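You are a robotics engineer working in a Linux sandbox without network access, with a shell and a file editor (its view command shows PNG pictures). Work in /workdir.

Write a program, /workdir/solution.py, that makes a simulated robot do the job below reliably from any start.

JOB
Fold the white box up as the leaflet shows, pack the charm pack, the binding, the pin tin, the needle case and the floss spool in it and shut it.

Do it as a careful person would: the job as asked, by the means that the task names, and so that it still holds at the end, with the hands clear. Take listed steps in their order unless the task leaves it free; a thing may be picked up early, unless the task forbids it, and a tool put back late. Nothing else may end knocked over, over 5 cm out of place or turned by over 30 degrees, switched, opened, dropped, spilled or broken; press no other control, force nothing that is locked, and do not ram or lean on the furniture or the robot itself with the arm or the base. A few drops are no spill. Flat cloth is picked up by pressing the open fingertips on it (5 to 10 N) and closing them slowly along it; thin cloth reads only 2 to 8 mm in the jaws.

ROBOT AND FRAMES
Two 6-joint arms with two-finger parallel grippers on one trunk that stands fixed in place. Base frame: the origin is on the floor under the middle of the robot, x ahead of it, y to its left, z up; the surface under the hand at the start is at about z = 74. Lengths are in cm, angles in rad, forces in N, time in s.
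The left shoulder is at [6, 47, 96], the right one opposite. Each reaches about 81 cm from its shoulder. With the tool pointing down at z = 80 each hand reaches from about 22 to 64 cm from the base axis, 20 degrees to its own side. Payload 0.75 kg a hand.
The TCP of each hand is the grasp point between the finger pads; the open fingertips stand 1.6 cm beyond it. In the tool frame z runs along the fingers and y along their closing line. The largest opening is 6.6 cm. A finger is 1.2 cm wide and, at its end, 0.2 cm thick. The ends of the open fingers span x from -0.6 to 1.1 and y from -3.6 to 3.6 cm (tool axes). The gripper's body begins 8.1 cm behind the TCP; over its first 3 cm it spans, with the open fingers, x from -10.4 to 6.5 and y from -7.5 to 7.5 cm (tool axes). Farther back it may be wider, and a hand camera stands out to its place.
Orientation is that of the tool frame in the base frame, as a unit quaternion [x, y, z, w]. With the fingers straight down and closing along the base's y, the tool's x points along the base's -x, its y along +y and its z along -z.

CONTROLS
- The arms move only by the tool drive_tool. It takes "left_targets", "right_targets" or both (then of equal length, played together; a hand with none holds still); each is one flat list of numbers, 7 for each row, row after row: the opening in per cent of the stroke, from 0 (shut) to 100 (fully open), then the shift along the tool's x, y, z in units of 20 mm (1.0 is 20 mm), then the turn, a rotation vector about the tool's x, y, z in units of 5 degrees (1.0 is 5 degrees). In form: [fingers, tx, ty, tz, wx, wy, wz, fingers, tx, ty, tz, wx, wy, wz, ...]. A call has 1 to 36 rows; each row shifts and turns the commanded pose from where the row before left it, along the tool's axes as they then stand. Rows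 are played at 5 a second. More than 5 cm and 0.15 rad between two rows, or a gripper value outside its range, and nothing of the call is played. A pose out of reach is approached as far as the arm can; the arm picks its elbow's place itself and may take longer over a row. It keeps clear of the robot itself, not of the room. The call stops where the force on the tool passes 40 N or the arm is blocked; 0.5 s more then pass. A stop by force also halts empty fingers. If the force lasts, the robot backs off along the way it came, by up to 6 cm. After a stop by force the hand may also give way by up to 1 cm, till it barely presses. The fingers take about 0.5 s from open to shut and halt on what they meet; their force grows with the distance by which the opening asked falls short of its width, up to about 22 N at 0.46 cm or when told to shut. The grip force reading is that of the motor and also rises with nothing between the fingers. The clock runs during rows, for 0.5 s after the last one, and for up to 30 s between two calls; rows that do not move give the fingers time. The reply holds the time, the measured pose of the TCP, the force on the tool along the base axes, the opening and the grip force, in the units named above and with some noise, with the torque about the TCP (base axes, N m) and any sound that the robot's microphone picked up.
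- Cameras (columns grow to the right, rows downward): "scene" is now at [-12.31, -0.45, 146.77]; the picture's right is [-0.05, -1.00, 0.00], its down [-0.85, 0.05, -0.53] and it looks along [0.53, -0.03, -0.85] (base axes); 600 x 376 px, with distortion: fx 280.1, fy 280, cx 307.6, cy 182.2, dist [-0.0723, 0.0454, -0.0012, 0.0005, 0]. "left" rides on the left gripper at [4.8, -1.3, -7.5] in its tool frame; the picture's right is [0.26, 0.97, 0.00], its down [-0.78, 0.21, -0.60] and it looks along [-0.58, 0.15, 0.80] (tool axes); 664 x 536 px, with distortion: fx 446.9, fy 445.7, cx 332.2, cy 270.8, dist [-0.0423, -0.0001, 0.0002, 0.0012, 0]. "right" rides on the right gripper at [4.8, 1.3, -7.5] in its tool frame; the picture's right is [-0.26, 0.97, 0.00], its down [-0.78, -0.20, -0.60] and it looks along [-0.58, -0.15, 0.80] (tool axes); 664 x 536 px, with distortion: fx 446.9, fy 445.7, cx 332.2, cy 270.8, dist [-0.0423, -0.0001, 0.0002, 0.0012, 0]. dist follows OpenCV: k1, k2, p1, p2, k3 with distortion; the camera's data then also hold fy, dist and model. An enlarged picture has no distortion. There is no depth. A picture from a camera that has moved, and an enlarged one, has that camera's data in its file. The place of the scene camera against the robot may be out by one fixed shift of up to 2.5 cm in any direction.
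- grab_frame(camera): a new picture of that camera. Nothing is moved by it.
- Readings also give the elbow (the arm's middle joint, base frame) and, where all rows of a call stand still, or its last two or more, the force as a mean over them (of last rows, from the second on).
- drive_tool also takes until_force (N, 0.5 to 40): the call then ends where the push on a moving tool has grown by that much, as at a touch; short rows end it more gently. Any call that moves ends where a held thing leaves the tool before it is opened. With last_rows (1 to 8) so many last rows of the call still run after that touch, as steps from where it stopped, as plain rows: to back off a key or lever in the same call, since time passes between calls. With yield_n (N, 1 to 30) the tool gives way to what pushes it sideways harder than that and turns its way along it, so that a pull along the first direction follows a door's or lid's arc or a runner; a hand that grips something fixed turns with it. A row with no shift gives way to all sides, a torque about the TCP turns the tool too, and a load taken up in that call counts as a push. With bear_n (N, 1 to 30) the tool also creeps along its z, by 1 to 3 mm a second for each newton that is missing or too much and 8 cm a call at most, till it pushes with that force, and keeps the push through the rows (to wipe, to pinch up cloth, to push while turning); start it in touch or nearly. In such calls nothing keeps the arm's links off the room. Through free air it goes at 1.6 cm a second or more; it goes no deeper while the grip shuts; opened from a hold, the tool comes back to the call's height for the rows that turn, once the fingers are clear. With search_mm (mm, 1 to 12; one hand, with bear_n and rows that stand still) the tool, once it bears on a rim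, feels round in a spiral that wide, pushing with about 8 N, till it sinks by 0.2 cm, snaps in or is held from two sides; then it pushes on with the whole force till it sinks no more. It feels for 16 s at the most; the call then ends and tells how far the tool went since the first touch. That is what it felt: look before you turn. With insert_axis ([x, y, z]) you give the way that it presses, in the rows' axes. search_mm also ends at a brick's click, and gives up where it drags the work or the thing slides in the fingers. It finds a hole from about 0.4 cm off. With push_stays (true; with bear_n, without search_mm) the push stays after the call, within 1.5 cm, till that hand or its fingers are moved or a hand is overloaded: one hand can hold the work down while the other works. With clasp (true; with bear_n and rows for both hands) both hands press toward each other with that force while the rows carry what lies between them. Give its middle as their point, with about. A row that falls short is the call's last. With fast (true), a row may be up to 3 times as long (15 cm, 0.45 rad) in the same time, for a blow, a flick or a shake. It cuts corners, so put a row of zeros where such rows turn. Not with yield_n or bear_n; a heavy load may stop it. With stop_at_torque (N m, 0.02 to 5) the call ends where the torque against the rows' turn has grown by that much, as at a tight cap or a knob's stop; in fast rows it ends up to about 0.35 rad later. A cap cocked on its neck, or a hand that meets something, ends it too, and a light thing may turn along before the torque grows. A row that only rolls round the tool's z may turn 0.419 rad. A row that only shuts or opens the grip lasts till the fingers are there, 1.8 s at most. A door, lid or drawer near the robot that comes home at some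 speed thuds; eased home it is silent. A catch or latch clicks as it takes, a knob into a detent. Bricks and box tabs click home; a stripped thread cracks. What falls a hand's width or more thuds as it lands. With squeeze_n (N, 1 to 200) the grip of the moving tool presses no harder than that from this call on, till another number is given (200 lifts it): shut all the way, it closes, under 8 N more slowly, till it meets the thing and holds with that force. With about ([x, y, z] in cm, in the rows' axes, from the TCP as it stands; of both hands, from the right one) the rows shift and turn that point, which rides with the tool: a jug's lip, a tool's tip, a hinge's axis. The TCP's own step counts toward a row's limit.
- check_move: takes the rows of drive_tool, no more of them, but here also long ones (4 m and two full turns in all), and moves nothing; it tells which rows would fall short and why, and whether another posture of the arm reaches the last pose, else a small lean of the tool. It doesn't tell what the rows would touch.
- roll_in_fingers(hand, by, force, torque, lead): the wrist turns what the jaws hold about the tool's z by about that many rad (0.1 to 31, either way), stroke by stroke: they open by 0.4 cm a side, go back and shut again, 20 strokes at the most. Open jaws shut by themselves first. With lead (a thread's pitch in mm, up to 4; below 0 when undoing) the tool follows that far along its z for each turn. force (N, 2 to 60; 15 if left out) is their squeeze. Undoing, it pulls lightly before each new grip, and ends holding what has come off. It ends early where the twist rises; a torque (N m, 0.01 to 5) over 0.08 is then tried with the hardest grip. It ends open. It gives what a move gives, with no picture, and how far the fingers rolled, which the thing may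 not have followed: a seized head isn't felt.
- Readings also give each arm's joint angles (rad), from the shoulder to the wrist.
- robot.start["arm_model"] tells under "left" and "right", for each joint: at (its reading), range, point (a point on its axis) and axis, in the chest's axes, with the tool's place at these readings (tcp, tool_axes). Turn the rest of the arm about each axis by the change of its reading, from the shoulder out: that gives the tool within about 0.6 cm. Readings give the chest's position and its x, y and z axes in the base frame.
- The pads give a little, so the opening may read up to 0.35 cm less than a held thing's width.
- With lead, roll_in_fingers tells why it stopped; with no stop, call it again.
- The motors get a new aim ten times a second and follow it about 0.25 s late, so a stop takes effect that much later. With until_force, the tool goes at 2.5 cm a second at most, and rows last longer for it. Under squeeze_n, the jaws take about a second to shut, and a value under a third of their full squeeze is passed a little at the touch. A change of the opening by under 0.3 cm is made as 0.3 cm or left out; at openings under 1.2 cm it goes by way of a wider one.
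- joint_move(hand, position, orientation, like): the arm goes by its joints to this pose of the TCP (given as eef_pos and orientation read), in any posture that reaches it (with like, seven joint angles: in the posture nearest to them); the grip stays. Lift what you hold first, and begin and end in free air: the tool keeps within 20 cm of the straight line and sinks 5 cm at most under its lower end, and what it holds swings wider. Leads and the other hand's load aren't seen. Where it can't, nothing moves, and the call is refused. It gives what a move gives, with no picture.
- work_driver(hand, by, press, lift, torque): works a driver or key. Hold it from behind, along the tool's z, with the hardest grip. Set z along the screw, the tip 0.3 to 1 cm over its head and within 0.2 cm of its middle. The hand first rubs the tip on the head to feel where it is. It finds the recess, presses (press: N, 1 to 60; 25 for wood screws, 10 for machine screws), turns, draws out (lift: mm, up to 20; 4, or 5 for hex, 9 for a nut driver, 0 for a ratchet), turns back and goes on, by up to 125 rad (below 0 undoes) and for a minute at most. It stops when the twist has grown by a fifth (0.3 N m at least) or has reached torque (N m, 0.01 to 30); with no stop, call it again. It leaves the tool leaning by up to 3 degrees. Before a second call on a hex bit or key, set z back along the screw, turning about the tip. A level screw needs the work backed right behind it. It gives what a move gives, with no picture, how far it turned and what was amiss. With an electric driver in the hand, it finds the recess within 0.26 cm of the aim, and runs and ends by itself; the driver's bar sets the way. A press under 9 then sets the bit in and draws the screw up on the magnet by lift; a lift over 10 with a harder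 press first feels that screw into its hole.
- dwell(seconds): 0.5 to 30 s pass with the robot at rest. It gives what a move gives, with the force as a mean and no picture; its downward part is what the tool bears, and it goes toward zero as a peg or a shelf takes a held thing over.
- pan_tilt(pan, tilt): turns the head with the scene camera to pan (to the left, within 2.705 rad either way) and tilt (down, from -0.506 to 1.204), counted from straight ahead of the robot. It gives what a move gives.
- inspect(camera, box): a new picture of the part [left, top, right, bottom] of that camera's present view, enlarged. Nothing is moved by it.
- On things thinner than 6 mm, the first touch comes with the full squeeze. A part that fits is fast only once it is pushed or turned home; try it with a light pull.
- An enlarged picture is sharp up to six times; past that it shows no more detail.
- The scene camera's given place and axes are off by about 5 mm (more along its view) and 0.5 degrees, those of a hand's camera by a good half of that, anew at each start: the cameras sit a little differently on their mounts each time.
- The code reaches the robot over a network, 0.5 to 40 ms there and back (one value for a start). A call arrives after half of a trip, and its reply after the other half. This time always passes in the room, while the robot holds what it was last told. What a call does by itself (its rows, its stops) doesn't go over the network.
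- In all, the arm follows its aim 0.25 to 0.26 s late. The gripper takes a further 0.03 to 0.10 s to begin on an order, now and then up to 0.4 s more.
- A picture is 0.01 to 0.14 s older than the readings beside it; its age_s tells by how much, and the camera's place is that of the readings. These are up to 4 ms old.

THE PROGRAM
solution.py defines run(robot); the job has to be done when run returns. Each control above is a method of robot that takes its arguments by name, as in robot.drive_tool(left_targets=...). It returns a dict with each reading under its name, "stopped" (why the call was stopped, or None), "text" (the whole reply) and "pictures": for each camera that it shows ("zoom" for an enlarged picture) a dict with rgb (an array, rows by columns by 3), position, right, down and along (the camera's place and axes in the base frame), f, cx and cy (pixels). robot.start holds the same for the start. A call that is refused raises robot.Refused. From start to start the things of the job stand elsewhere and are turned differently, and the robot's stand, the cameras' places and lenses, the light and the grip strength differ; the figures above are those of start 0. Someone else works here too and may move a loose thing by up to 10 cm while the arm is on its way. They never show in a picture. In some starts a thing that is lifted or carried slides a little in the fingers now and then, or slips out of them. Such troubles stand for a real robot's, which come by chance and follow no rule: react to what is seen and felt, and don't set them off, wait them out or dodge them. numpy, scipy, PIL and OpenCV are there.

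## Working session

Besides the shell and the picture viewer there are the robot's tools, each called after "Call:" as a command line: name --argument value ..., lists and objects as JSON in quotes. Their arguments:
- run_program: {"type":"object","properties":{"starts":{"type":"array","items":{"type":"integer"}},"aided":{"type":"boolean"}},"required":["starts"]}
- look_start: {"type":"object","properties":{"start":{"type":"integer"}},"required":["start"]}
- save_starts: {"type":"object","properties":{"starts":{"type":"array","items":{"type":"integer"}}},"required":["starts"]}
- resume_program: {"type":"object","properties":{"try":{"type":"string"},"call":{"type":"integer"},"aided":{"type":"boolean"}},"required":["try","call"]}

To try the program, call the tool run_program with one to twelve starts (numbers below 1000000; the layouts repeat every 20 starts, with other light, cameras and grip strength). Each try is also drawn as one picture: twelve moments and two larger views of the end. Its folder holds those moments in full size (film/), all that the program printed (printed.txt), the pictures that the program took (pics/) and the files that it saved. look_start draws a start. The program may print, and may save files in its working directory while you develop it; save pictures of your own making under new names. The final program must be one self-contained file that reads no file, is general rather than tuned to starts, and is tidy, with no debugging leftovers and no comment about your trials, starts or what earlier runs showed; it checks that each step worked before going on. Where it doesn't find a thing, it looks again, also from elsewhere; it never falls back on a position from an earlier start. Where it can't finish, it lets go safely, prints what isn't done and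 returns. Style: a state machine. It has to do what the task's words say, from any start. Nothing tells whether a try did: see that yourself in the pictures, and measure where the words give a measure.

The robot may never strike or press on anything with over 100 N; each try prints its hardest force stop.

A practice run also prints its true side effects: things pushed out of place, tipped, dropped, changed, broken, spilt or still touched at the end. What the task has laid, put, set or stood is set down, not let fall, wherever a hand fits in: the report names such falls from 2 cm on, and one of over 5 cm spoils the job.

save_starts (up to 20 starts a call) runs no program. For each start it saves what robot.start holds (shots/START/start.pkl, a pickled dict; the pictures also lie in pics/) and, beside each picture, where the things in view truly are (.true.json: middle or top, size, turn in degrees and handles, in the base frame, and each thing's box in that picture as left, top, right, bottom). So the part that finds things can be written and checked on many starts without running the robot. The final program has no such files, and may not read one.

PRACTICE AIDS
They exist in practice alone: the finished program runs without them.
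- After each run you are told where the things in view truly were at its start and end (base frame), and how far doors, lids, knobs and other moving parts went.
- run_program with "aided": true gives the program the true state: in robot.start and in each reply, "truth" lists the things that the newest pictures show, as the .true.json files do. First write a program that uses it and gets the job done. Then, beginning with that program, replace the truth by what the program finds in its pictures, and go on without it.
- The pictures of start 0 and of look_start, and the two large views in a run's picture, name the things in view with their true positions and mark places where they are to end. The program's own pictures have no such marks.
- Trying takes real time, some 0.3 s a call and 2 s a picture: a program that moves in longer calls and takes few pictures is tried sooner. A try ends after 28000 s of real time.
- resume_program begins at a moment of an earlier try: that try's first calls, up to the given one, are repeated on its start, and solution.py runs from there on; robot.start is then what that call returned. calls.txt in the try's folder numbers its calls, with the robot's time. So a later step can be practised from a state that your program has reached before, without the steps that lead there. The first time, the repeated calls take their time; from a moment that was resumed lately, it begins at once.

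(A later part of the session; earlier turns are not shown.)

View /workdir/sheet_107_0.png

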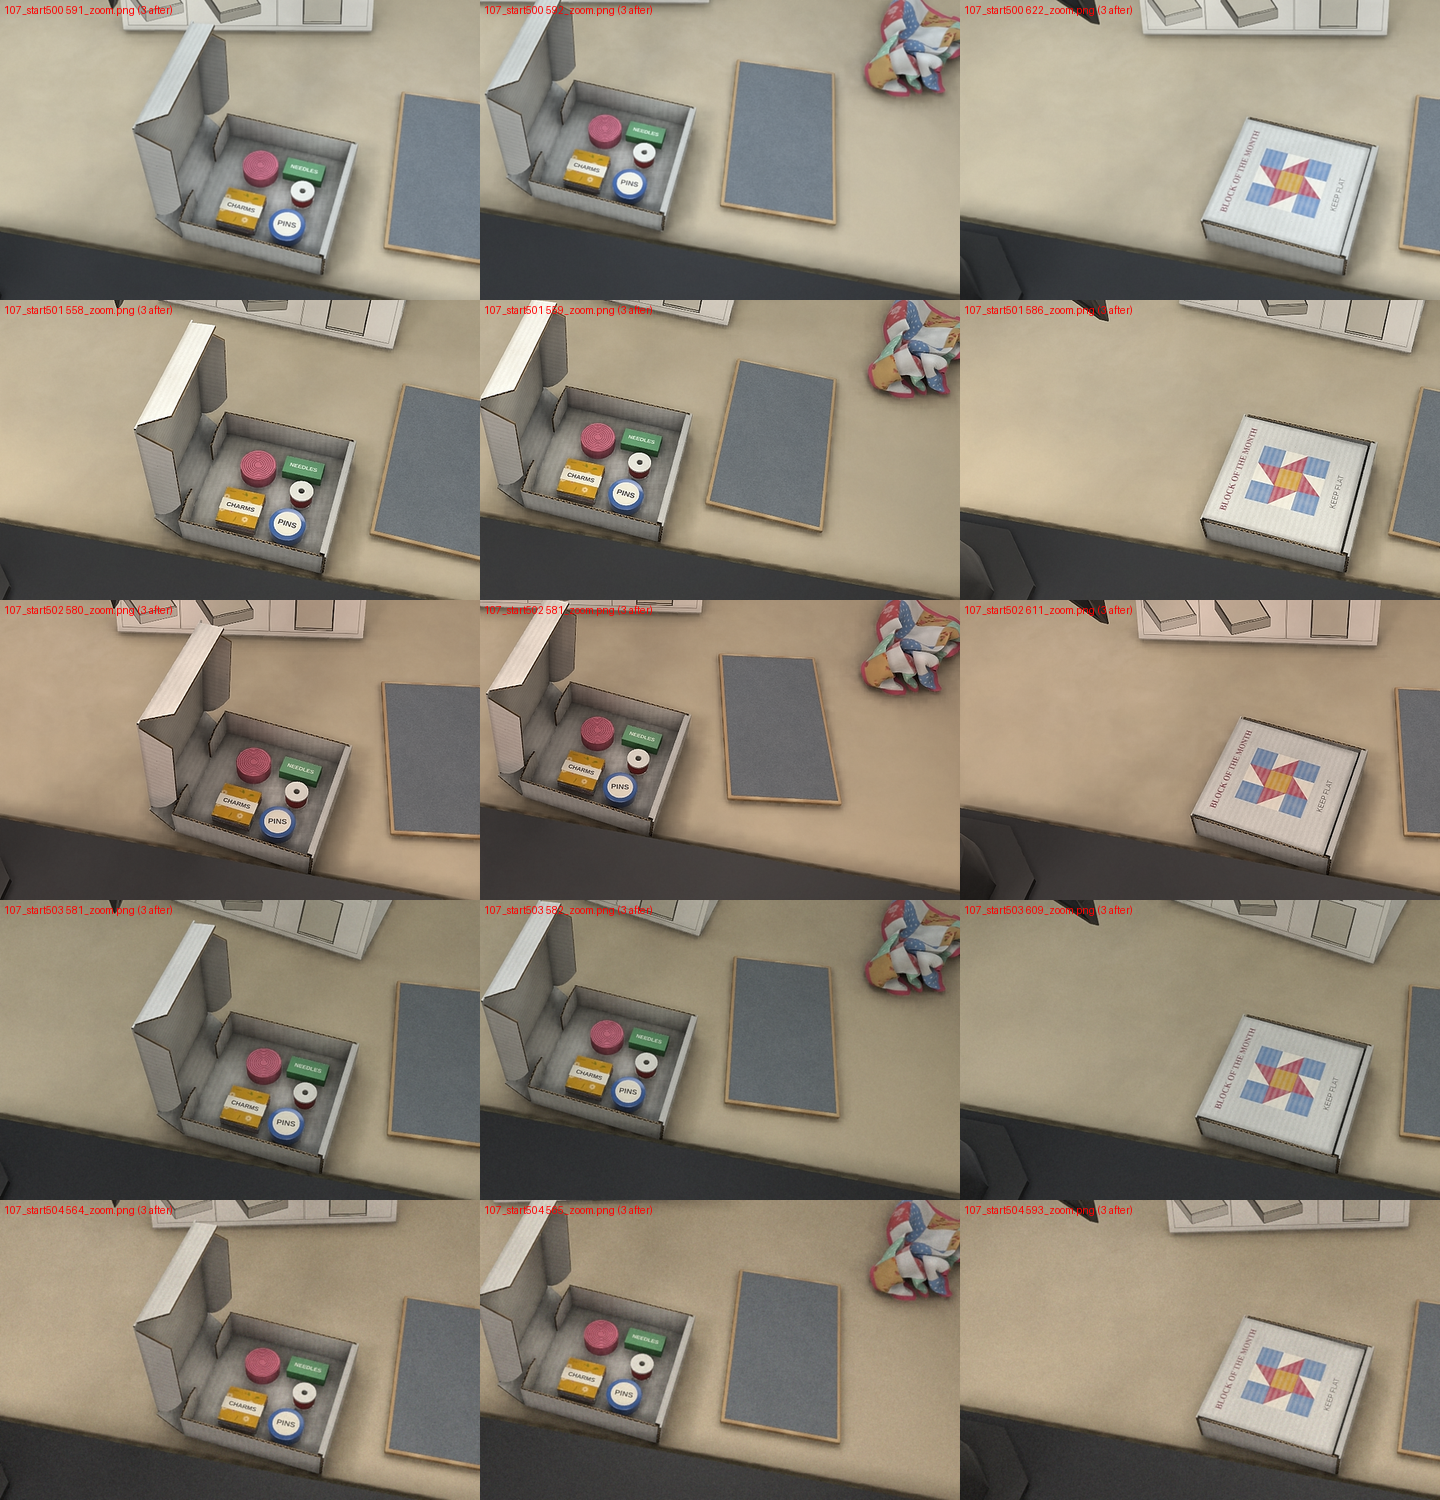

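View /workdir/sheet_107_1.png

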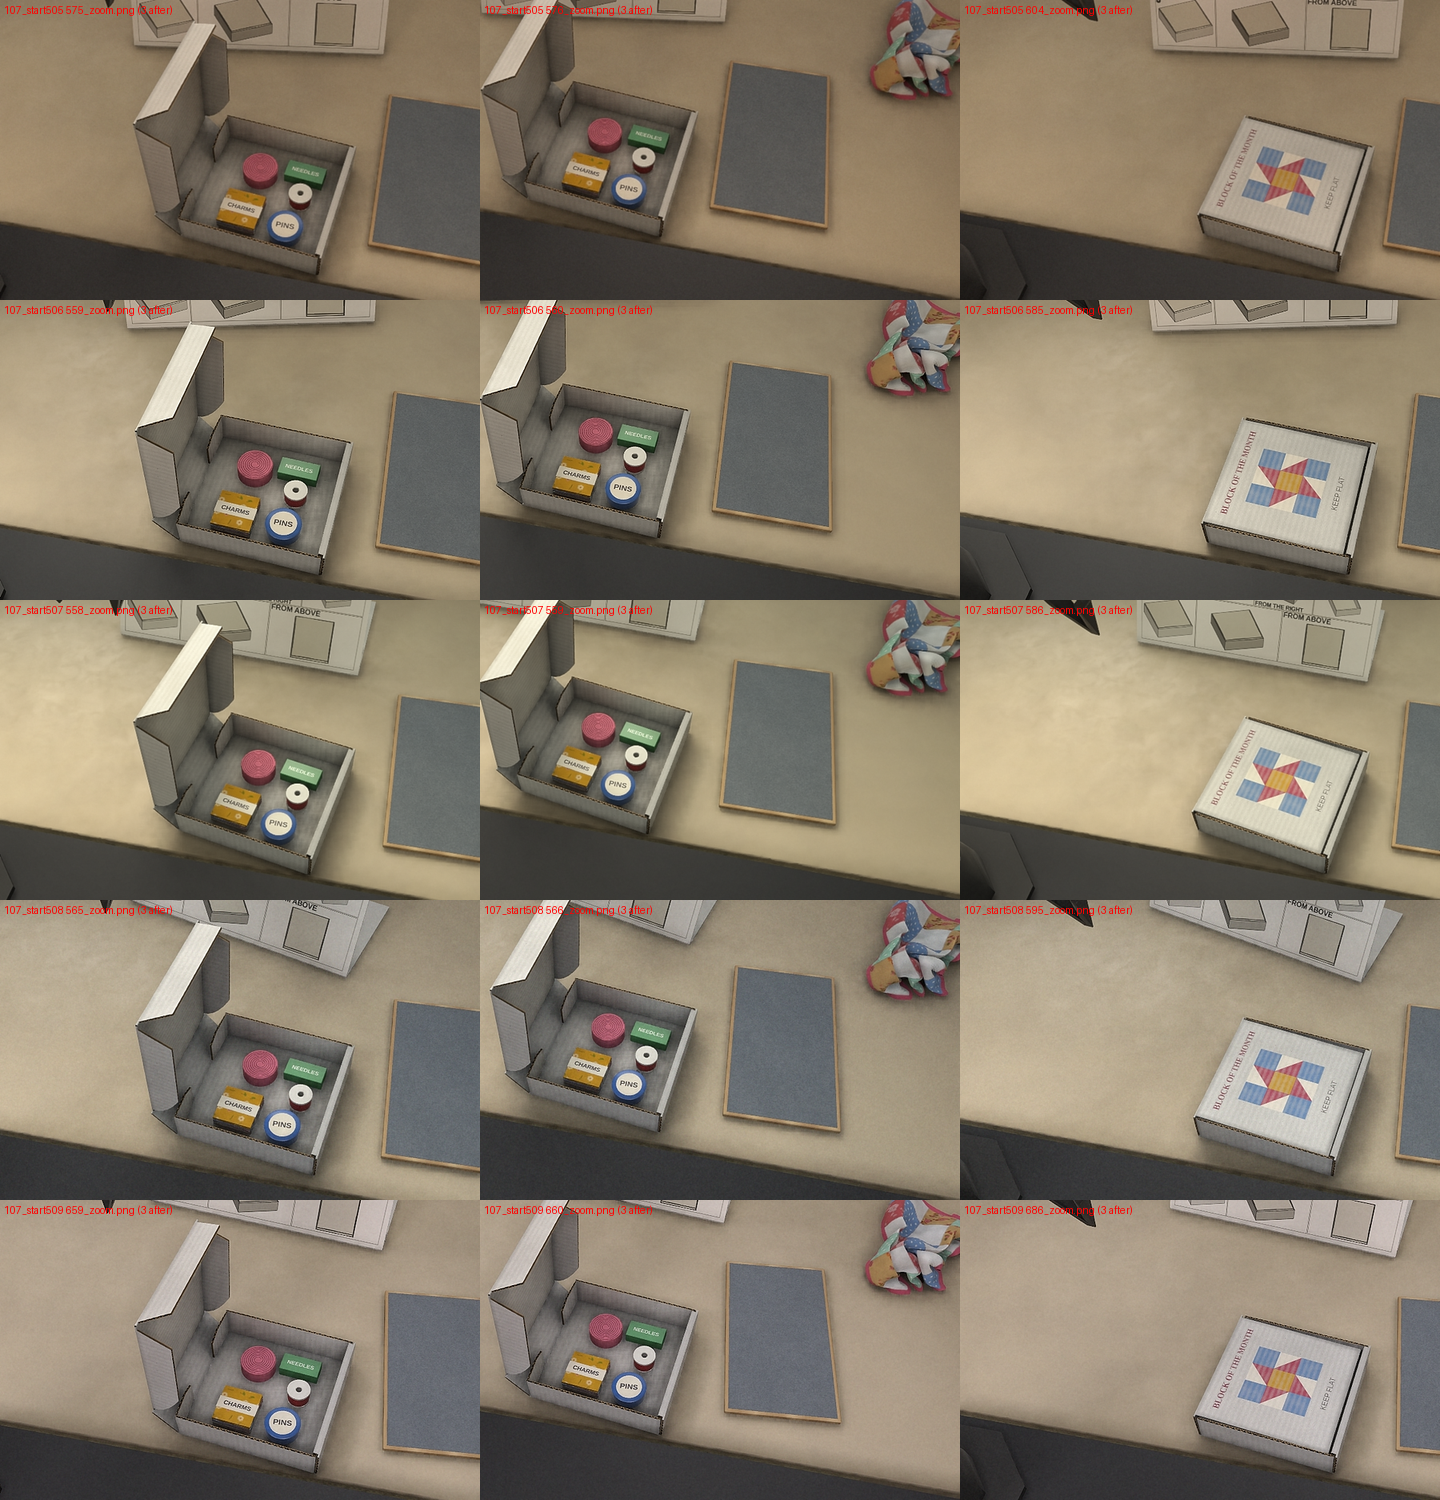

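Call:
run_program --starts '[510,511,512,513,514,515,516,517,518,519]'

```text
start 510: the program ran to its end; ended at 1139 s after 567 calls; force stops 0; side effects: none; picture: runs/108_start510/film.png
truly, at the start (base frame, cm): white box middle [46.5, 22.2, 74.1], turned -7.0 degrees; charm pack middle [51.5, -9.4, 75.7], turned -91.0 degrees; white box inside top [46.6, 22.4, 74.3], turned -7.0 degrees; binding middle [45.8, -16.4, 75.9], turned -95.0 degrees; pin tin middle [41.6, -8.0, 75.7], turned -95.0 degrees; needle case middle [32.5, -8.7, 75.6], turned -101.0 degrees; floss spool middle [36.3, -16.1, 76.0], turned -95.0 degrees; kit box parts board middle [42.2, -12.1, 74.4], turned -95.0 degrees; white box left front ear middle [33.5, 11.5, 74.1], turned to -0.0 degrees (shut 90.0, open 0.0); white box left side middle [35.1, 23.7, 74.1], turned to 0.0 degrees (shut 90.0, open 0.0); white box front wall middle [45.0, 10.2, 74.1], turned to -0.0 degrees (shut 90.0, open 0.0); white box wall top middle [44.7, 7.5, 74.1], turned to -0.0 degrees (shut 90.0, open 0.0); white box inner wall middle [44.3, 4.9, 74.1], turned to 0.0 degrees (shut 90.0, open 0.0); white box left back ear middle [36.6, 35.6, 74.1], turned to 0.0 degrees (shut 90.0, open 0.0); white box back wall middle [48.1, 34.2, 74.1], turned to -0.0 degrees (shut 90.0, open 0.0); white box right front ear middle [56.5, 8.6, 74.1], turned to -0.0 degrees (shut 90.0, open 0.0)
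truly, at the end (base frame, cm): white box middle [34.3, 11.9, 74.1], turned -4.0 degrees; white box inside top [34.3, 12.1, 74.3], turned -4.0 degrees; binding middle [37.9, 14.5, 75.4], turned -99.0 degrees; pin tin middle [29.6, 8.9, 75.2], turned -94.0 degrees; needle case middle [39.5, 7.8, 75.1], turned -93.0 degrees; floss spool middle [34.8, 7.6, 75.5], turned -94.0 degrees; white box back wall middle [34.9, 21.6, 76.6], turned to 89.7 degrees (shut 90.0, open 0.0); white box left back ear middle [28.4, 21.7, 76.6], turned to 89.6 degrees (shut 90.0, open 0.0); white box lid middle [34.3, 12.5, 78.6], turned to 92.4 degrees (shut 90.0, open 0.0); kit box parts board middle [42.2, -12.1, 74.4], turned -95.0 degrees; white box right lid wing middle [43.0, 11.6, 76.7], turned to 88.3 degrees (shut 90.0, open 0.0); white box left lid wing middle [25.6, 12.8, 76.7], turned to 88.4 degrees (shut 90.0, open 0.0); white box right side middle [43.4, 11.3, 76.6], turned to 89.4 degrees (shut 90.0, open 0.0); white box left side middle [25.1, 12.5, 76.6], turned to 89.4 degrees (shut 90.0, open 0.0); white box wall top middle [33.7, 2.6, 79.0], turned to 79.8 degrees (shut 90.0, open 0.0); white box front wall middle [33.6, 2.3, 76.6], turned to 89.5 degrees (shut 90.0, open 0.0)
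truly, parts that move: white box left front ear turns from 90 (shut) to 0 (open) degrees: -0 at the start, -61.7 to 148.5 on the way, 89.6 at the end; white box left side turns from 90 (shut) to 0 (open) degrees: 0 at the start, 0 to 155.5 on the way, 89.4 at the end; white box front wall turns from 90 (shut) to 0 (open) degrees: -0 at the start, -2.7 to 90.6 on the way, 89.5 at the end; white box wall top turns from 90 (shut) to 0 (open) degrees: -0 at the start, -0.1 to 98 on the way, 79.8 at the end; white box inner wall turns from 90 (shut) to 0 (open) degrees: 0 at the start, 0 to 107.8 on the way, 99.2 at the end; white box left back ear turns from 90 (shut) to 0 (open) degrees: 0 at the start, -61.6 to 145.8 on the way, 89.6 at the end; white box back wall turns from 90 (shut) to 0 (open) degrees: -0 at the start, -1.3 to 90.2 on the way, 89.7 at the end; white box right front ear turns from 90 (shut) to 0 (open) degrees: -0 at the start, -29.5 to 148.6 on the way, 89.6 at the end
The box is folded, packed and shut.

start 511: the program ran to its end; ended at 1164 s after 568 calls; force stops 0; side effects: none; picture: runs/108_start511/film.png
truly, at the start (base frame, cm): white box middle [44.2, 22.6, 74.1], turned 12.0 degrees; charm pack middle [53.2, -7.3, 75.7], turned -79.0 degrees; white box inside top [44.2, 22.8, 74.3], turned 12.0 degrees; binding middle [49.1, -15.3, 75.9], turned -83.0 degrees; pin tin middle [43.2, -8.0, 75.7], turned -83.0 degrees; needle case middle [34.4, -10.5, 75.6], turned -89.0 degrees; floss spool middle [39.7, -16.9, 76.0], turned -83.0 degrees; white box left side middle [32.9, 20.2, 74.1], turned to 0.0 degrees (shut 90.0, open 0.0); white box left front ear middle [35.4, 8.3, 74.1], turned to -0.0 degrees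 (shut 90.0, open 0.0); kit box parts board middle [44.6, -11.8, 74.4], turned -83.0 degrees; white box front wall middle [46.7, 10.8, 74.1], turned to -0.0 degrees (shut 90.0, open 0.0); white box wall top middle [47.2, 8.1, 74.1], turned to -0.0 degrees (shut 90.0, open 0.0); white box left back ear middle [30.4, 32.0, 74.1], turned to 0.0 degrees (shut 90.0, open 0.0); white box inner wall middle [47.8, 5.5, 74.1], turned to 0.0 degrees (shut 90.0, open 0.0); white box back wall middle [41.7, 34.4, 74.1], turned to -0.0 degrees (shut 90.0, open 0.0); white box right side middle [55.5, 25.0, 74.1], turned to 0.0 degrees (shut 90.0, open 0.0)
truly, at the end (base frame, cm): white box middle [34.8, 11.4, 74.1], turned -8.0 degrees; charm pack middle [32.0, 14.8, 75.2], turned -99.0 degrees; white box inside top [34.8, 11.6, 74.3], turned -8.0 degrees; binding middle [38.9, 13.5, 75.4], turned -83.0 degrees; pin tin middle [29.8, 8.3, 75.2], turned -81.0 degrees; needle case middle [39.5, 7.1, 75.1], turned -98.0 degrees; floss spool middle [35.1, 7.0, 75.5], turned -83.0 degrees; white box back wall middle [36.1, 21.0, 76.6], turned to 88.5 degrees (shut 90.0, open 0.0); white box lid middle [34.9, 12.0, 78.6], turned to 93.6 degrees (shut 90.0, open 0.0); kit box parts board middle [44.7, -11.8, 74.4], turned -83.0 degrees; white box left lid wing middle [26.2, 12.9, 76.7], turned to 87.8 degrees (shut 90.0, open 0.0); white box left side middle [25.7, 12.6, 76.6], turned to 89.5 degrees (shut 90.0, open 0.0); white box right lid wing middle [43.5, 10.6, 76.7], turned to 87.9 degrees (shut 90.0, open 0.0); white box right side middle [43.9, 10.2, 76.6], turned to 89.5 degrees (shut 90.0, open 0.0); white box wall top middle [33.5, 2.1, 79.0], turned to 82.6 degrees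 (shut 90.0, open 0.0); white box front wall middle [33.5, 1.8, 76.6], turned to 89.4 degrees (shut 90.0, open 0.0)
truly, parts that move: white box left side turns from 90 (shut) to 0 (open) degrees: 0 at the start, 0 to 156.8 on the way, 89.5 at the end; white box left front ear turns from 90 (shut) to 0 (open) degrees: -0 at the start, -66 to 147.8 on the way, 89.6 at the end; white box front wall turns from 90 (shut) to 0 (open) degrees: -0 at the start, -4.4 to 90.7 on the way, 89.4 at the end; white box wall top turns from 90 (shut) to 0 (open) degrees: -0 at the start, -0 to 98.2 on the way, 82.6 at the end; white box left back ear turns from 90 (shut) to 0 (open) degrees: 0 at the start, -65.9 to 146.5 on the way, 90.3 at the end; white box inner wall turns from 90 (shut) to 0 (open) degrees: 0 at the start, 0 to 110.5 on the way, 96.5 at the end; white box back wall turns from 90 (shut) to 0 (open) degrees: -0 at the start, -1.4 to 89.4 on the way, 88.5 at the end; white box right side turns from 90 (shut) to 0 (open) degrees: 0 at the start, 0 to 146.6 on the way, 89.5 at the end
The box is folded, packed and shut.

start 512: the program ran to its end; ended at 1167 s after 556 calls; force stops 1, the hardest at 41 N; side effects: none; picture: runs/108_start512/film.png
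truly, at the start (base frame, cm): white box middle [42.2, 21.7, 74.1], turned 14.0 degrees; charm pack middle [52.3, -6.8, 75.7], turned -77.0 degrees; white box inside top [42.1, 21.8, 74.3], turned 14.0 degrees; binding middle [48.5, -15.0, 75.9], turned -81.0 degrees; pin tin middle [42.4, -7.8, 75.7], turned -81.0 degrees; needle case middle [33.7, -10.7, 75.6], turned -87.0 degrees; floss spool middle [39.2, -16.9, 76.0], turned -81.0 degrees; white box left side middle [31.0, 18.8, 74.1], turned to 0.0 degrees (shut 90.0, open 0.0); white box front wall middle [45.1, 9.9, 74.1], turned to -0.0 degrees (shut 90.0, open 0.0); white box left front ear middle [34.0, 7.0, 74.1], turned to -0.0 degrees (shut 90.0, open 0.0); white box wall top middle [45.8, 7.3, 74.1], turned to -0.0 degrees (shut 90.0, open 0.0); white box back wall middle [39.2, 33.4, 74.1], turned to -0.0 degrees (shut 90.0, open 0.0); white box inner wall middle [46.5, 4.7, 74.1], turned to 0.0 degrees (shut 90.0, open 0.0); white box left back ear middle [28.0, 30.5, 74.1], turned to 0.0 degrees (shut 90.0, open 0.0); white box right side middle [53.4, 24.5, 74.1], turned to 0.0 degrees (shut 90.0, open 0.0); white box right front ear middle [56.4, 12.6, 74.1], turned to -0.0 degrees (shut 90.0, open 0.0)
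truly, at the end (base frame, cm): white box middle [33.3, 11.7, 74.1], turned -6.0 degrees; charm pack middle [30.0, 15.1, 75.2], turned -96.0 degrees; white box inside top [33.3, 11.9, 74.3], turned -6.0 degrees; pin tin middle [28.4, 8.6, 75.2], turned -80.0 degrees; needle case middle [37.8, 7.8, 75.1], turned -96.0 degrees; floss spool middle [33.5, 7.4, 75.5], turned -82.0 degrees; white box back wall middle [34.3, 21.3, 76.6], turned to 89.7 degrees (shut 90.0, open 0.0); white box lid middle [33.3, 12.2, 78.6], turned to 92.4 degrees (shut 90.0, open 0.0); kit box parts board middle [44.0, -11.6, 74.4], turned -81.0 degrees; white box right lid wing middle [42.0, 11.1, 76.7], turned to 87.8 degrees (shut 90.0, open 0.0); white box left lid wing middle [24.6, 12.9, 76.7], turned to 87.8 degrees (shut 90.0, open 0.0); white box right side middle [42.4, 10.8, 76.6], turned to 89.4 degrees (shut 90.0, open 0.0); white box left side middle [24.2, 12.7, 76.6], turned to 89.4 degrees (shut 90.0, open 0.0); white box wall top middle [32.3, 2.4, 79.0], turned to 81.8 degrees (shut 90.0, open 0.0); white box front wall middle [32.3, 2.1, 76.6], turned to 89.5 degrees (shut 90.0, open 0.0); white box right front ear middle [38.5, 1.8, 76.6], turned to 89.6 degrees (shut 90.0, open 0.0)
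truly, parts that move: white box left side turns from 90 (shut) to 0 (open) degrees: 0 at the start, 0 to 156.9 on the way, 89.4 at the end; white box front wall turns from 90 (shut) to 0 (open) degrees: -0 at the start, -4.5 to 90.6 on the way, 89.5 at the end; white box left front ear turns from 90 (shut) to 0 (open) degrees: -0 at the start, -66.1 to 147.8 on the way, 89.6 at the end; white box wall top turns from 90 (shut) to 0 (open) degrees: -0 at the start, -0 to 98.3 on the way, 81.8 at the end; white box back wall turns from 90 (shut) to 0 (open) degrees: -0 at the start, -0.8 to 90.5 on the way, 89.7 at the end; white box inner wall turns from 90 (shut) to 0 (open) degrees: 0 at the start, -1.4 to 109.2 on the way, 97.2 at the end; white box left back ear turns from 90 (shut) to 0 (open) degrees: 0 at the start, -66 to 145 on the way, 89.6 at the end; white box right side turns from 90 (shut) to 0 (open) degrees: 0 at the start, 0 to 154.5 on the way, 89.4 at the end
The box is folded, packed and shut.

start 513: the program ran to its end; ended at 1180 s after 577 calls; force stops 2, the hardest at 40 N; side effects: none; picture: runs/108_start513/film.png
truly, at the start (base frame, cm): white box middle [41.8, 20.5, 74.1], turned -9.0 degrees; charm pack middle [50.6, -9.0, 75.7], turned -86.0 degrees; white box inside top [41.8, 20.7, 74.3], turned -9.0 degrees; binding middle [45.6, -16.5, 75.9], turned -90.0 degrees; pin tin middle [40.6, -8.5, 75.7], turned -90.0 degrees; needle case middle [31.6, -10.0, 75.6], turned -96.0 degrees; floss spool middle [36.1, -17.0, 76.0], turned -90.0 degrees; white box front wall middle [39.8, 8.6, 74.1], turned to -0.0 degrees (shut 90.0, open 0.0); white box left side middle [30.4, 22.4, 74.1], turned to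 0.0 degrees (shut 90.0, open 0.0); white box wall top middle [39.4, 5.9, 74.1], turned to -0.0 degrees (shut 90.0, open 0.0); white box left front ear middle [28.4, 10.3, 74.1], turned to -0.0 degrees (shut 90.0, open 0.0); white box inner wall middle [39.0, 3.2, 74.1], turned to 0.0 degrees (shut 90.0, open 0.0); white box right side middle [53.2, 18.6, 74.1], turned to 0.0 degrees (shut 90.0, open 0.0); white box right front ear middle [51.2, 6.6, 74.1], turned to -0.0 degrees (shut 90.0, open 0.0); white box back wall middle [43.7, 32.4, 74.1], turned to -0.0 degrees (shut 90.0, open 0.0); white box left back ear middle [32.3, 34.2, 74.1], turned to 0.0 degrees (shut 90.0, open 0.0)
truly, at the end (base frame, cm): white box middle [34.1, 11.5, 74.1], turned -3.0 degrees; white box inside top [34.1, 11.7, 74.3], turned -3.0 degrees; binding middle [37.7, 14.2, 75.4], turned -94.0 degrees; pin tin middle [29.4, 8.5, 75.2], turned -88.0 degrees; needle case middle [38.7, 8.0, 75.1], turned -95.0 degrees; floss spool middle [34.6, 7.5, 75.5], turned -93.0 degrees; white box back wall middle [34.7, 21.2, 76.6], turned to 87.5 degrees (shut 90.0, open 0.0); white box lid middle [34.1, 12.2, 78.6], turned to 94.5 degrees (shut 90.0, open 0.0); kit box parts board middle [41.6, -12.5, 74.4], turned -90.0 degrees; white box right lid wing middle [42.9, 11.4, 76.7], turned to 87.9 degrees (shut 90.0, open 0.0); white box left lid wing middle [25.4, 12.4, 76.7], turned to 88.6 degrees (shut 90.0, open 0.0); white box right side middle [43.3, 10.9, 76.6], turned to 89.5 degrees (shut 90.0, open 0.0); white box left side middle [24.9, 12.0, 76.6], turned to 89.5 degrees (shut 90.0, open 0.0); white box wall top middle [33.5, 2.1, 79.0], turned to 81.1 degrees (shut 90.0, open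 0.0); white box front wall middle [33.5, 1.8, 76.6], turned to 89.5 degrees (shut 90.0, open 0.0); white box inner wall middle [33.6, 2.5, 76.7], turned to 98.0 degrees (shut 90.0, open 0.0)
truly, parts that move: white box front wall turns from 90 (shut) to 0 (open) degrees: -0 at the start, -7.6 to 90.6 on the way, 89.5 at the end; white box left side turns from 90 (shut) to 0 (open) degrees: 0 at the start, 0 to 156.8 on the way, 89.5 at the end; white box wall top turns from 90 (shut) to 0 (open) degrees: -0 at the start, -0.1 to 97.7 on the way, 81.1 at the end; white box left front ear turns from 90 (shut) to 0 (open) degrees: -0 at the start, -66 to 146.6 on the way, 89.6 at the end; white box inner wall turns from 90 (shut) to 0 (open) degrees: 0 at the start, 0 to 109.3 on the way, 98 at the end; white box right side turns from 90 (shut) to 0 (open) degrees: 0 at the start, 0 to 150.7 on the way, 89.5 at the end; white box right front ear turns from 90 (shut) to 0 (open) degrees: -0 at the start, -38.2 to 147.9 on the way, 89.6 at the end; white box back wall turns from 90 (shut) to 0 (open) degrees: -0 at the start, -1.6 to 90 on the way, 87.5 at the end
The box is folded, packed and shut.

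start 514: the program ran to its end; ended at 1124 s after 551 calls; force stops 2, the hardest at 40 N; side effects: none; picture: runs/108_start514/film.png
truly, at the start (base frame, cm): white box middle [45.5, 19.2, 74.1], turned -7.0 degrees; charm pack middle [49.1, -9.4, 75.7], turned -90.0 degrees; white box inside top [45.5, 19.4, 74.3], turned -7.0 degrees; binding middle [43.5, -16.5, 75.9], turned -94.0 degrees; pin tin middle [39.1, -8.2, 75.7], turned -94.0 degrees; needle case middle [30.0, -9.0, 75.6], turned -100.0 degrees; floss spool middle [34.0, -16.3, 76.0], turned -94.0 degrees; kit box parts board middle [39.8, -12.2, 74.4], turned -94.0 degrees; white box left side middle [34.0, 20.6, 74.1], turned to 0.0 degrees (shut 90.0, open 0.0); white box left front ear middle [32.5, 8.5, 74.1], turned to -0.0 degrees (shut 90.0, open 0.0); white box front wall middle [44.0, 7.2, 74.1], turned to -0.0 degrees (shut 90.0, open 0.0); white box left back ear middle [35.5, 32.5, 74.1], turned to 0.0 degrees (shut 90.0, open 0.0); white box wall top middle [43.6, 4.5, 74.1], turned to -0.0 degrees (shut 90.0, open 0.0); white box inner wall middle [43.3, 1.8, 74.1], turned to 0.0 degrees (shut 90.0, open 0.0); white box back wall middle [46.9, 31.2, 74.1], turned to -0.0 degrees (shut 90.0, open 0.0); white box right side middle [56.9, 17.8, 74.1], turned to 0.0 degrees (shut 90.0, open 0.0)
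truly, at the end (base frame, cm): white box middle [33.6, 12.0, 74.1], turned -4.0 degrees; white box inside top [33.6, 12.1, 74.3], turned -4.0 degrees; binding middle [37.5, 14.3, 75.4], turned -94.0 degrees; pin tin middle [29.0, 8.7, 75.2], turned -94.0 degrees; needle case middle [38.3, 7.9, 75.1], turned -95.0 degrees; white box back wall middle [34.3, 21.7, 76.6], turned to 88.4 degrees (shut 90.0, open 0.0); white box left back ear middle [27.8, 21.8, 76.6], turned to 89.5 degrees (shut 90.0, open 0.0); kit box parts board middle [39.8, -12.2, 74.4], turned -94.0 degrees; white box lid middle [33.6, 12.6, 78.6], turned to 93.7 degrees (shut 90.0, open 0.0); white box right lid wing middle [42.4, 11.7, 76.7], turned to 87.8 degrees (shut 90.0, open 0.0); white box left lid wing middle [24.9, 13.0, 76.7], turned to 88.6 degrees (shut 90.0, open 0.0); white box right side middle [42.7, 11.3, 76.6], turned to 89.6 degrees (shut 90.0, open 0.0); white box left side middle [24.4, 12.6, 76.6], turned to 89.5 degrees (shut 90.0, open 0.0); white box wall top middle [32.9, 2.6, 79.0], turned to 81.9 degrees (shut 90.0, open 0.0); white box front wall middle [32.9, 2.3, 76.6], turned to 89.5 degrees (shut 90.0, open 0.0); white box right front ear middle [39.1, 2.2, 76.6], turned to 89.6 degrees (shut 90.0, open 0.0)
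truly, parts that move: white box left side turns from 90 (shut) to 0 (open) degrees: 0 at the start, 0 to 154.2 on the way, 89.5 at the end; white box left front ear turns from 90 (shut) to 0 (open) degrees: -0 at the start, -57.3 to 146.9 on the way, 89.6 at the end; white box front wall turns from 90 (shut) to 0 (open) degrees: -0 at the start, -6.3 to 90.6 on the way, 89.5 at the end; white box left back ear turns from 90 (shut) to 0 (open) degrees: 0 at the start, -57.3 to 147 on the way, 89.5 at the end; white box wall top turns from 90 (shut) to 0 (open) degrees: -0 at the start, -0 to 97.8 on the way, 81.9 at the end; white box inner wall turns from 90 (shut) to 0 (open) degrees: 0 at the start, 0 to 110.3 on the way, 97.1 at the end; white box back wall turns from 90 (shut) to 0 (open) degrees: -0 at the start, -1.3 to 89.6 on the way, 88.4 at the end; white box right side turns from 90 (shut) to 0 (open) degrees: 0 at the start, 0 to 155.4 on the way, 89.6 at the end
The box is folded, packed and shut.

start 515: the program ran to its end; ended at 1248 s after 593 calls; force stops 0; side effects: none; picture: runs/108_start515/film.png
truly, at the start (base frame, cm): white box middle [42.1, 21.2, 74.1], turned 12.0 degrees; charm pack middle [51.4, -8.2, 75.7], turned -81.0 degrees; white box inside top [42.1, 21.3, 74.3], turned 12.0 degrees; binding middle [47.1, -16.0, 75.9], turned -85.0 degrees; pin tin middle [41.4, -8.5, 75.7], turned -85.0 degrees; needle case middle [32.6, -10.7, 75.6], turned -91.0 degrees; floss spool middle [37.6, -17.3, 76.0], turned -85.0 degrees; white box left side middle [30.8, 18.7, 74.1], turned to 0.0 degrees (shut 90.0, open 0.0); white box left front ear middle [33.5, 6.7, 74.1], turned to -0.0 degrees (shut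 90.0, open 0.0); white box front wall middle [44.7, 9.4, 74.1], turned to -0.0 degrees (shut 90.0, open 0.0); white box wall top middle [45.3, 6.7, 74.1], turned to -0.0 degrees (shut 90.0, open 0.0); white box left back ear middle [28.3, 30.4, 74.1], turned to 0.0 degrees (shut 90.0, open 0.0); kit box parts board middle [42.8, -12.4, 74.4], turned -85.0 degrees; white box inner wall middle [45.9, 4.1, 74.1], turned to 0.0 degrees (shut 90.0, open 0.0); white box back wall middle [39.5, 33.0, 74.1], turned to -0.0 degrees (shut 90.0, open 0.0); white box right side middle [53.4, 23.7, 74.1], turned to 0.0 degrees (shut 90.0, open 0.0)
truly, at the end (base frame, cm): white box middle [32.8, 11.7, 74.1], turned -5.0 degrees; charm pack middle [29.5, 15.4, 75.2], turned -96.0 degrees; white box inside top [32.8, 11.9, 74.3], turned -5.0 degrees; pin tin middle [28.1, 8.8, 75.2], turned -84.0 degrees; needle case middle [37.6, 7.6, 75.1], turned -95.0 degrees; white box back wall middle [33.6, 21.4, 76.6], turned to 88.4 degrees (shut 90.0, open 0.0); white box lid middle [32.8, 12.4, 78.6], turned to 93.6 degrees (shut 90.0, open 0.0); kit box parts board middle [42.8, -12.4, 74.4], turned -85.0 degrees; white box right lid wing middle [41.5, 11.4, 76.7], turned to 87.8 degrees (shut 90.0, open 0.0); white box right side middle [41.9, 11.0, 76.6], turned to 89.5 degrees (shut 90.0, open 0.0); white box left lid wing middle [24.1, 12.9, 76.7], turned to 88.0 degrees (shut 90.0, open 0.0); white box left side middle [23.6, 12.5, 76.6], turned to 89.5 degrees (shut 90.0, open 0.0); white box wall top middle [32.0, 2.4, 79.0], turned to 80.4 degrees (shut 90.0, open 0.0); white box front wall middle [32.0, 2.1, 76.6], turned to 89.5 degrees (shut 90.0, open 0.0); white box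 right front ear middle [38.2, 1.9, 76.6], turned to 89.6 degrees (shut 90.0, open 0.0); white box inner wall middle [32.0, 2.8, 76.7], turned to 98.6 degrees (shut 90.0, open 0.0)
truly, parts that move: white box left side turns from 90 (shut) to 0 (open) degrees: 0 at the start, 0 to 150 on the way, 89.5 at the end; white box left front ear turns from 90 (shut) to 0 (open) degrees: -0 at the start, -42.3 to 149.4 on the way, 89.6 at the end; white box front wall turns from 90 (shut) to 0 (open) degrees: -0 at the start, -2.7 to 90.7 on the way, 89.5 at the end; white box wall top turns from 90 (shut) to 0 (open) degrees: -0 at the start, -0.1 to 97.7 on the way, 80.4 at the end; white box left back ear turns from 90 (shut) to 0 (open) degrees: 0 at the start, -42.3 to 146.3 on the way, 89.6 at the end; white box inner wall turns from 90 (shut) to 0 (open) degrees: 0 at the start, 0 to 111.4 on the way, 98.6 at the end; white box back wall turns from 90 (shut) to 0 (open) degrees: -0 at the start, -1.3 to 89.4 on the way, 88.4 at the end; white box right side turns from 90 (shut) to 0 (open) degrees: 0 at the start, 0 to 154.2 on the way, 89.5 at the end
The box is folded, packed and shut.

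start 516: the program ran to its end; ended at 1096 s after 543 calls; force stops 0; side effects: none; picture: runs/108_start516/film.png
truly, at the start (base frame, cm): white box middle [41.7, 22.3, 74.1], turned 0.0 degrees; charm pack middle [50.6, -9.0, 75.7], turned -86.0 degrees; white box inside top [41.7, 22.5, 74.3], turned 0.0 degrees; binding middle [45.6, -16.5, 75.9], turned -90.0 degrees; pin tin middle [40.6, -8.5, 75.7], turned -90.0 degrees; needle case middle [31.6, -10.0, 75.6], turned -96.0 degrees; floss spool middle [36.1, -17.0, 76.0], turned -90.0 degrees; white box left front ear middle [30.2, 10.1, 74.1], turned to -0.0 degrees (shut 90.0, open 0.0); white box left side middle [30.2, 22.4, 74.1], turned to 0.0 degrees (shut 90.0, open 0.0); kit box parts board middle [41.6, -12.5, 74.4], turned -90.0 degrees; white box front wall middle [41.7, 10.3, 74.1], turned to -0.0 degrees (shut 90.0, open 0.0); white box wall top middle [41.7, 7.5, 74.1], turned to -0.0 degrees (shut 90.0, open 0.0); white box inner wall middle [41.7, 4.8, 74.1], turned to 0.0 degrees (shut 90.0, open 0.0); white box left back ear middle [30.2, 34.4, 74.1], turned to 0.0 degrees (shut 90.0, open 0.0); white box back wall middle [41.7, 34.4, 74.1], turned to -0.0 degrees (shut 90.0, open 0.0); white box right front ear middle [53.3, 10.1, 74.1], turned to -0.0 degrees (shut 90.0, open 0.0)
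truly, at the end (base frame, cm): white box middle [33.5, 13.2, 74.1], turned -8.0 degrees; charm pack middle [30.4, 16.4, 75.2], turned -101.0 degrees; white box inside top [33.5, 13.3, 74.3], turned -8.0 degrees; binding middle [37.1, 15.3, 75.4], turned -95.0 degrees; pin tin middle [28.5, 10.2, 75.2], turned -90.0 degrees; needle case middle [37.9, 8.8, 75.1], turned -100.0 degrees; floss spool middle [33.6, 8.9, 75.5], turned -91.0 degrees; white box back wall middle [34.9, 22.8, 76.6], turned to 88.4 degrees (shut 90.0, open 0.0); white box lid middle [33.6, 13.8, 78.6], turned to 93.7 degrees (shut 90.0, open 0.0); kit box parts board middle [41.6, -12.5, 74.4], turned -90.0 degrees; white box left lid wing middle [24.9, 14.8, 76.7], turned to 88.6 degrees (shut 90.0, open 0.0); white box right lid wing middle [42.3, 12.3, 76.7], turned to 87.8 degrees (shut 90.0, open 0.0); white box left side middle [24.4, 14.4, 76.6], turned to 89.5 degrees (shut 90.0, open 0.0); white box right side middle [42.6, 11.9, 76.6], turned to 89.5 degrees (shut 90.0, open 0.0); white box wall top middle [32.2, 3.9, 79.0], turned to 82.3 degrees (shut 90.0, open 0.0); white box lid flap middle [32.3, 4.7, 76.3], turned to 86.3 degrees (shut 90.0, open 0.0)
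truly, parts that move: white box left front ear turns from 90 (shut) to 0 (open) degrees: -0 at the start, -64.5 to 144.2 on the way, 89.6 at the end; white box left side turns from 90 (shut) to 0 (open) degrees: 0 at the start, 0 to 156.4 on the way, 89.5 at the end; white box front wall turns from 90 (shut) to 0 (open) degrees: -0 at the start, -8.3 to 90.6 on the way, 89.5 at the end; white box wall top turns from 90 (shut) to 0 (open) degrees: -0 at the start, -0.1 to 97.4 on the way, 82.3 at the end; white box inner wall turns from 90 (shut) to 0 (open) degrees: 0 at the start, -0.1 to 107.5 on the way, 96.8 at the end; white box left back ear turns from 90 (shut) to 0 (open) degrees: 0 at the start, -64.5 to 147.1 on the way, 90.2 at the end; white box back wall turns from 90 (shut) to 0 (open) degrees: -0 at the start, -1.1 to 89.1 on the way, 88.4 at the end; white box right front ear turns from 90 (shut) to 0 (open) degrees: -0 at the start, -28.6 to 149.7 on the way, 89.6 at the end
The box is folded, packed and shut.

start 517: the program ran to its end; ended at 1133 s after 559 calls; force stops 1, the hardest at 40 N; side effects: none; picture: runs/108_start517/film.png
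truly, at the start (base frame, cm): white box middle [44.8, 18.5, 74.1], turned 5.0 degrees; charm pack middle [50.8, -8.2, 75.7], turned -84.0 degrees; white box inside top [44.8, 18.7, 74.3], turned 5.0 degrees; binding middle [46.1, -15.9, 75.9], turned -88.0 degrees; pin tin middle [40.8, -8.0, 75.7], turned -88.0 degrees; needle case middle [31.9, -9.8, 75.6], turned -94.0 degrees; floss spool middle [36.6, -16.7, 76.0], turned -88.0 degrees; kit box parts board middle [41.9, -12.0, 74.4], turned -88.0 degrees; white box left side middle [33.3, 17.4, 74.1], turned to 0.0 degrees (shut 90.0, open 0.0); white box left front ear middle [34.4, 5.3, 74.1], turned to -0.0 degrees (shut 90.0, open 0.0); white box inner wall middle [46.4, 1.1, 74.1], turned to 0.0 degrees (shut 90.0, open 0.0); white box wall top middle [46.2, 3.8, 74.1], turned to -0.0 degrees (shut 90.0, open 0.0); white box left back ear middle [32.2, 29.4, 74.1], turned to 0.0 degrees (shut 90.0, open 0.0); white box front wall middle [45.9, 6.5, 74.1], turned to -0.0 degrees (shut 90.0, open 0.0); white box back wall middle [43.7, 30.5, 74.1], turned to -0.0 degrees (shut 90.0, open 0.0); white box right front ear middle [57.4, 7.4, 74.1], turned to -0.0 degrees (shut 90.0, open 0.0)
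truly, at the end (base frame, cm): white box middle [33.3, 11.3, 74.1], turned -5.0 degrees; white box inside top [33.3, 11.4, 74.3], turned -5.0 degrees; binding middle [36.7, 14.0, 75.4], turned -91.0 degrees; pin tin middle [28.4, 8.6, 75.2], turned -87.0 degrees; needle case middle [38.2, 7.7, 75.1], turned -95.0 degrees; white box back wall middle [34.1, 20.9, 76.6], turned to 88.9 degrees (shut 90.0, open 0.0); white box lid middle [33.3, 11.8, 78.7], turned to 92.5 degrees (shut 90.0, open 0.0); kit box parts board middle [41.9, -12.0, 74.4], turned -88.0 degrees; white box right lid wing middle [42.0, 10.8, 76.8], turned to 87.8 degrees (shut 90.0, open 0.0); white box left lid wing middle [24.5, 12.3, 76.8], turned to 87.8 degrees (shut 90.0, open 0.0); white box right side middle [42.4, 10.5, 76.6], turned to 89.4 degrees (shut 90.0, open 0.0); white box left side middle [24.1, 12.1, 76.6], turned to 89.4 degrees (shut 90.0, open 0.0); white box wall top middle [32.4, 1.9, 79.0], turned to 78.9 degrees (shut 90.0, open 0.0); white box front wall middle [32.4, 1.6, 76.6], turned to 89.5 degrees (shut 90.0, open 0.0); white box right front ear middle [38.7, 1.4, 76.6], turned to 89.6 degrees (shut 90.0, open 0.0); white box inner wall middle [32.5, 2.3, 76.7], turned to 100.1 degrees (shut 90.0, open 0.0)
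truly, parts that move: white box left side turns from 90 (shut) to 0 (open) degrees: 0 at the start, 0 to 157.9 on the way, 89.4 at the end; white box left front ear turns from 90 (shut) to 0 (open) degrees: -0 at the start, -69.4 to 148.8 on the way, 89.6 at the end; white box inner wall turns from 90 (shut) to 0 (open) degrees: 0 at the start, 0 to 109.4 on the way, 100.1 at the end; white box wall top turns from 90 (shut) to 0 (open) degrees: -0 at the start, -0 to 98.4 on the way, 78.9 at the end; white box left back ear turns from 90 (shut) to 0 (open) degrees: 0 at the start, -69.4 to 146 on the way, 90.7 at the end; white box front wall turns from 90 (shut) to 0 (open) degrees: -0 at the start, -5 to 91.3 on the way, 89.5 at the end; white box back wall turns from 90 (shut) to 0 (open) degrees: -0 at the start, -0.6 to 89 on the way, 88.9 at the end; white box right front ear turns from 90 (shut) to 0 (open) degrees: -0 at the start, -54.8 to 146.8 on the way, 89.6 at the end
The box is folded, packed and shut.

start 518: the program ran to its end; ended at 1168 s after 580 calls; force stops 0; side effects: none; picture: runs/108_start518/film.png
truly, at the start (base frame, cm): white box middle [41.8, 19.7, 74.1], turned -11.0 degrees; charm pack middle [51.0, -8.5, 75.7], turned -86.0 degrees; white box inside top [41.8, 19.9, 74.3], turned -11.0 degrees; binding middle [46.0, -16.0, 75.9], turned -90.0 degrees; pin tin middle [41.0, -8.0, 75.7], turned -90.0 degrees; needle case middle [32.0, -9.5, 75.6], turned -96.0 degrees; floss spool middle [36.5, -16.5, 76.0], turned -90.0 degrees; kit box parts board middle [42.0, -12.0, 74.4], turned -90.0 degrees; white box left front ear middle [28.1, 10.0, 74.1], turned to -0.0 degrees (shut 90.0, open 0.0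); white box left side middle [30.5, 22.0, 74.1], turned to 0.0 degrees (shut 90.0, open 0.0); white box front wall middle [39.4, 7.9, 74.1], turned to -0.0 degrees (shut 90.0, open 0.0); white box wall top middle [38.9, 5.2, 74.1], turned to -0.0 degrees (shut 90.0, open 0.0); white box inner wall middle [38.3, 2.6, 74.1], turned to 0.0 degrees (shut 90.0, open 0.0); white box left back ear middle [32.9, 33.8, 74.1], turned to 0.0 degrees (shut 90.0, open 0.0); white box right front ear middle [50.7, 5.4, 74.1], turned to -0.0 degrees (shut 90.0, open 0.0); white box right side middle [53.2, 17.4, 74.1], turned to 0.0 degrees (shut 90.0, open 0.0)
truly, at the end (base frame, cm): white box middle [33.8, 11.0, 74.1], turned -5.0 degrees; white box inside top [33.8, 11.2, 74.3], turned -5.0 degrees; binding middle [37.8, 13.9, 75.4], turned -87.0 degrees; pin tin middle [29.1, 8.0, 75.2], turned -89.0 degrees; needle case middle [38.5, 7.1, 75.1], turned -95.0 degrees; white box back wall middle [34.6, 20.8, 76.6], turned to 87.5 degrees (shut 90.0, open 0.0); white box right back ear middle [41.0, 19.8, 76.6], turned to 89.8 degrees (shut 90.0, open 0.0); white box lid middle [33.8, 11.7, 78.7], turned to 94.0 degrees (shut 90.0, open 0.0); kit box parts board middle [42.0, -12.0, 74.4], turned -90.0 degrees; white box right lid wing middle [42.6, 10.8, 76.8], turned to 87.8 degrees (shut 90.0, open 0.0); white box left lid wing middle [25.1, 12.2, 76.8], turned to 88.3 degrees (shut 90.0, open 0.0); white box right side middle [42.9, 10.3, 76.6], turned to 89.4 degrees (shut 90.0, open 0.0); white box left side middle [24.6, 11.8, 76.6], turned to 89.4 degrees (shut 90.0, open 0.0); white box wall top middle [33.0, 1.7, 79.0], turned to 79.0 degrees (shut 90.0, open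 0.0); white box front wall middle [33.0, 1.4, 76.6], turned to 89.5 degrees (shut 90.0, open 0.0); white box inner wall middle [33.1, 2.1, 76.7], turned to 100.0 degrees (shut 90.0, open 0.0)
truly, parts that move: white box left front ear turns from 90 (shut) to 0 (open) degrees: -0 at the start, -45.4 to 146.9 on the way, 89.6 at the end; white box left side turns from 90 (shut) to 0 (open) degrees: 0 at the start, 0 to 150.8 on the way, 89.4 at the end; white box front wall turns from 90 (shut) to 0 (open) degrees: -0 at the start, -4.6 to 90.6 on the way, 89.5 at the end; white box wall top turns from 90 (shut) to 0 (open) degrees: -0 at the start, -0.1 to 97.9 on the way, 79 at the end; white box inner wall turns from 90 (shut) to 0 (open) degrees: 0 at the start, 0 to 109.9 on the way, 100 at the end; white box left back ear turns from 90 (shut) to 0 (open) degrees: 0 at the start, -45.3 to 146.5 on the way, 89.8 at the end; white box right front ear turns from 90 (shut) to 0 (open) degrees: -0 at the start, -24.4 to 147.1 on the way, 89.6 at the end; white box right side turns from 90 (shut) to 0 (open) degrees: 0 at the start, 0 to 146.3 on the way, 89.4 at the end
The box is folded, packed and shut.

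start 519: the program ran to its end; ended at 1199 s after 585 calls; force stops 0; side effects: none; picture: runs/108_start519/film.png
truly, at the start (base frame, cm): white box middle [42.2, 18.9, 74.1], turned 16.0 degrees; charm pack middle [52.4, -9.8, 75.7], turned -91.0 degrees; white box inside top [42.1, 19.0, 74.3], turned 16.0 degrees; binding middle [46.8, -16.8, 75.9], turned -95.0 degrees; pin tin middle [42.5, -8.4, 75.7], turned -95.0 degrees; needle case middle [33.4, -9.0, 75.6], turned -101.0 degrees; floss spool middle [37.3, -16.4, 76.0], turned -95.0 degrees; kit box parts board middle [43.2, -12.4, 74.4], turned -95.0 degrees; white box left front ear middle [34.4, 3.9, 74.1], turned to -0.0 degrees (shut 90.0, open 0.0); white box left side middle [31.1, 15.7, 74.1], turned to 0.0 degrees (shut 90.0, open 0.0); white box inner wall middle [47.0, 2.0, 74.1], turned to 0.0 degrees (shut 90.0, open 0.0); white box front wall middle [45.5, 7.3, 74.1], turned to -0.0 degrees (shut 90.0, open 0.0); white box wall top middle [46.3, 4.6, 74.1], turned to -0.0 degrees (shut 90.0, open 0.0); white box left back ear middle [27.8, 27.3, 74.1], turned to 0.0 degrees (shut 90.0, open 0.0); doll quilt middle [64.1, -33.2, 75.9], its own corners [[61.7, -37.5, 74.1], [55.2, -32.1, 74.1], [77.2, -33.3, 74.1], [72.4, -44.7, 74.1]], 26% lying open; white box back wall middle [38.9, 30.5, 74.1], turned to -0.0 degrees (shut 90.0, open 0.0)
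truly, at the end (base frame, cm): white box middle [33.6, 11.7, 74.1], turned -4.0 degrees; charm pack middle [30.1, 15.0, 75.2], turned -94.0 degrees; white box inside top [33.6, 11.9, 74.3], turned -4.0 degrees; pin tin middle [28.8, 8.4, 75.2], turned -96.0 degrees; needle case middle [38.5, 7.7, 75.1], turned -93.0 degrees; floss spool middle [33.9, 7.6, 75.5], turned -94.0 degrees; white box back wall middle [34.3, 21.5, 76.6], turned to 88.2 degrees (shut 90.0, open 0.0); white box right back ear middle [40.7, 20.5, 76.6], turned to 90.6 degrees (shut 90.0, open 0.0); white box lid middle [33.6, 12.4, 78.6], turned to 93.8 degrees (shut 90.0, open 0.0); kit box parts board middle [43.2, -12.4, 74.4], turned -95.0 degrees; white box right lid wing middle [42.4, 11.5, 76.7], turned to 87.8 degrees (shut 90.0, open 0.0); white box left lid wing middle [24.9, 12.8, 76.7], turned to 88.7 degrees (shut 90.0, open 0.0); white box right side middle [42.7, 11.0, 76.6], turned to 89.5 degrees (shut 90.0, open 0.0); white box left side middle [24.4, 12.4, 76.6], turned to 89.5 degrees (shut 90.0, open 0.0); white box wall top middle [32.9, 2.4, 79.0], turned to 81.0 degrees (shut 90.0, open 0.0); white box front wall middle [32.8, 2.1, 76.6], turned to 89.5 degrees (shut 90.0, open 0.0)
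truly, parts that move: white box left front ear turns from 90 (shut) to 0 (open) degrees: -0 at the start, -69.1 to 148.5 on the way, 89.6 at the end; white box left side turns from 90 (shut) to 0 (open) degrees: 0 at the start, 0 to 157.8 on the way, 89.5 at the end; white box inner wall turns from 90 (shut) to 0 (open) degrees: 0 at the start, 0 to 110.7 on the way, 98.1 at the end; white box front wall turns from 90 (shut) to 0 (open) degrees: -0 at the start, -6.2 to 90.6 on the way, 89.5 at the end; white box wall top turns from 90 (shut) to 0 (open) degrees: -0 at the start, -0.1 to 98.3 on the way, 81 at the end; white box left back ear turns from 90 (shut) to 0 (open) degrees: 0 at the start, -69.1 to 146.1 on the way, 89.5 at the end; white box back wall turns from 90 (shut) to 0 (open) degrees: -0 at the start, -1.9 to 90.2 on the way, 88.2 at the end; white box lid turns from 90 (shut) to 0 (open) degrees: 0 at the start, -1 to 93.8 on the way, 93.8 at the end
The box is folded, packed and shut.
```

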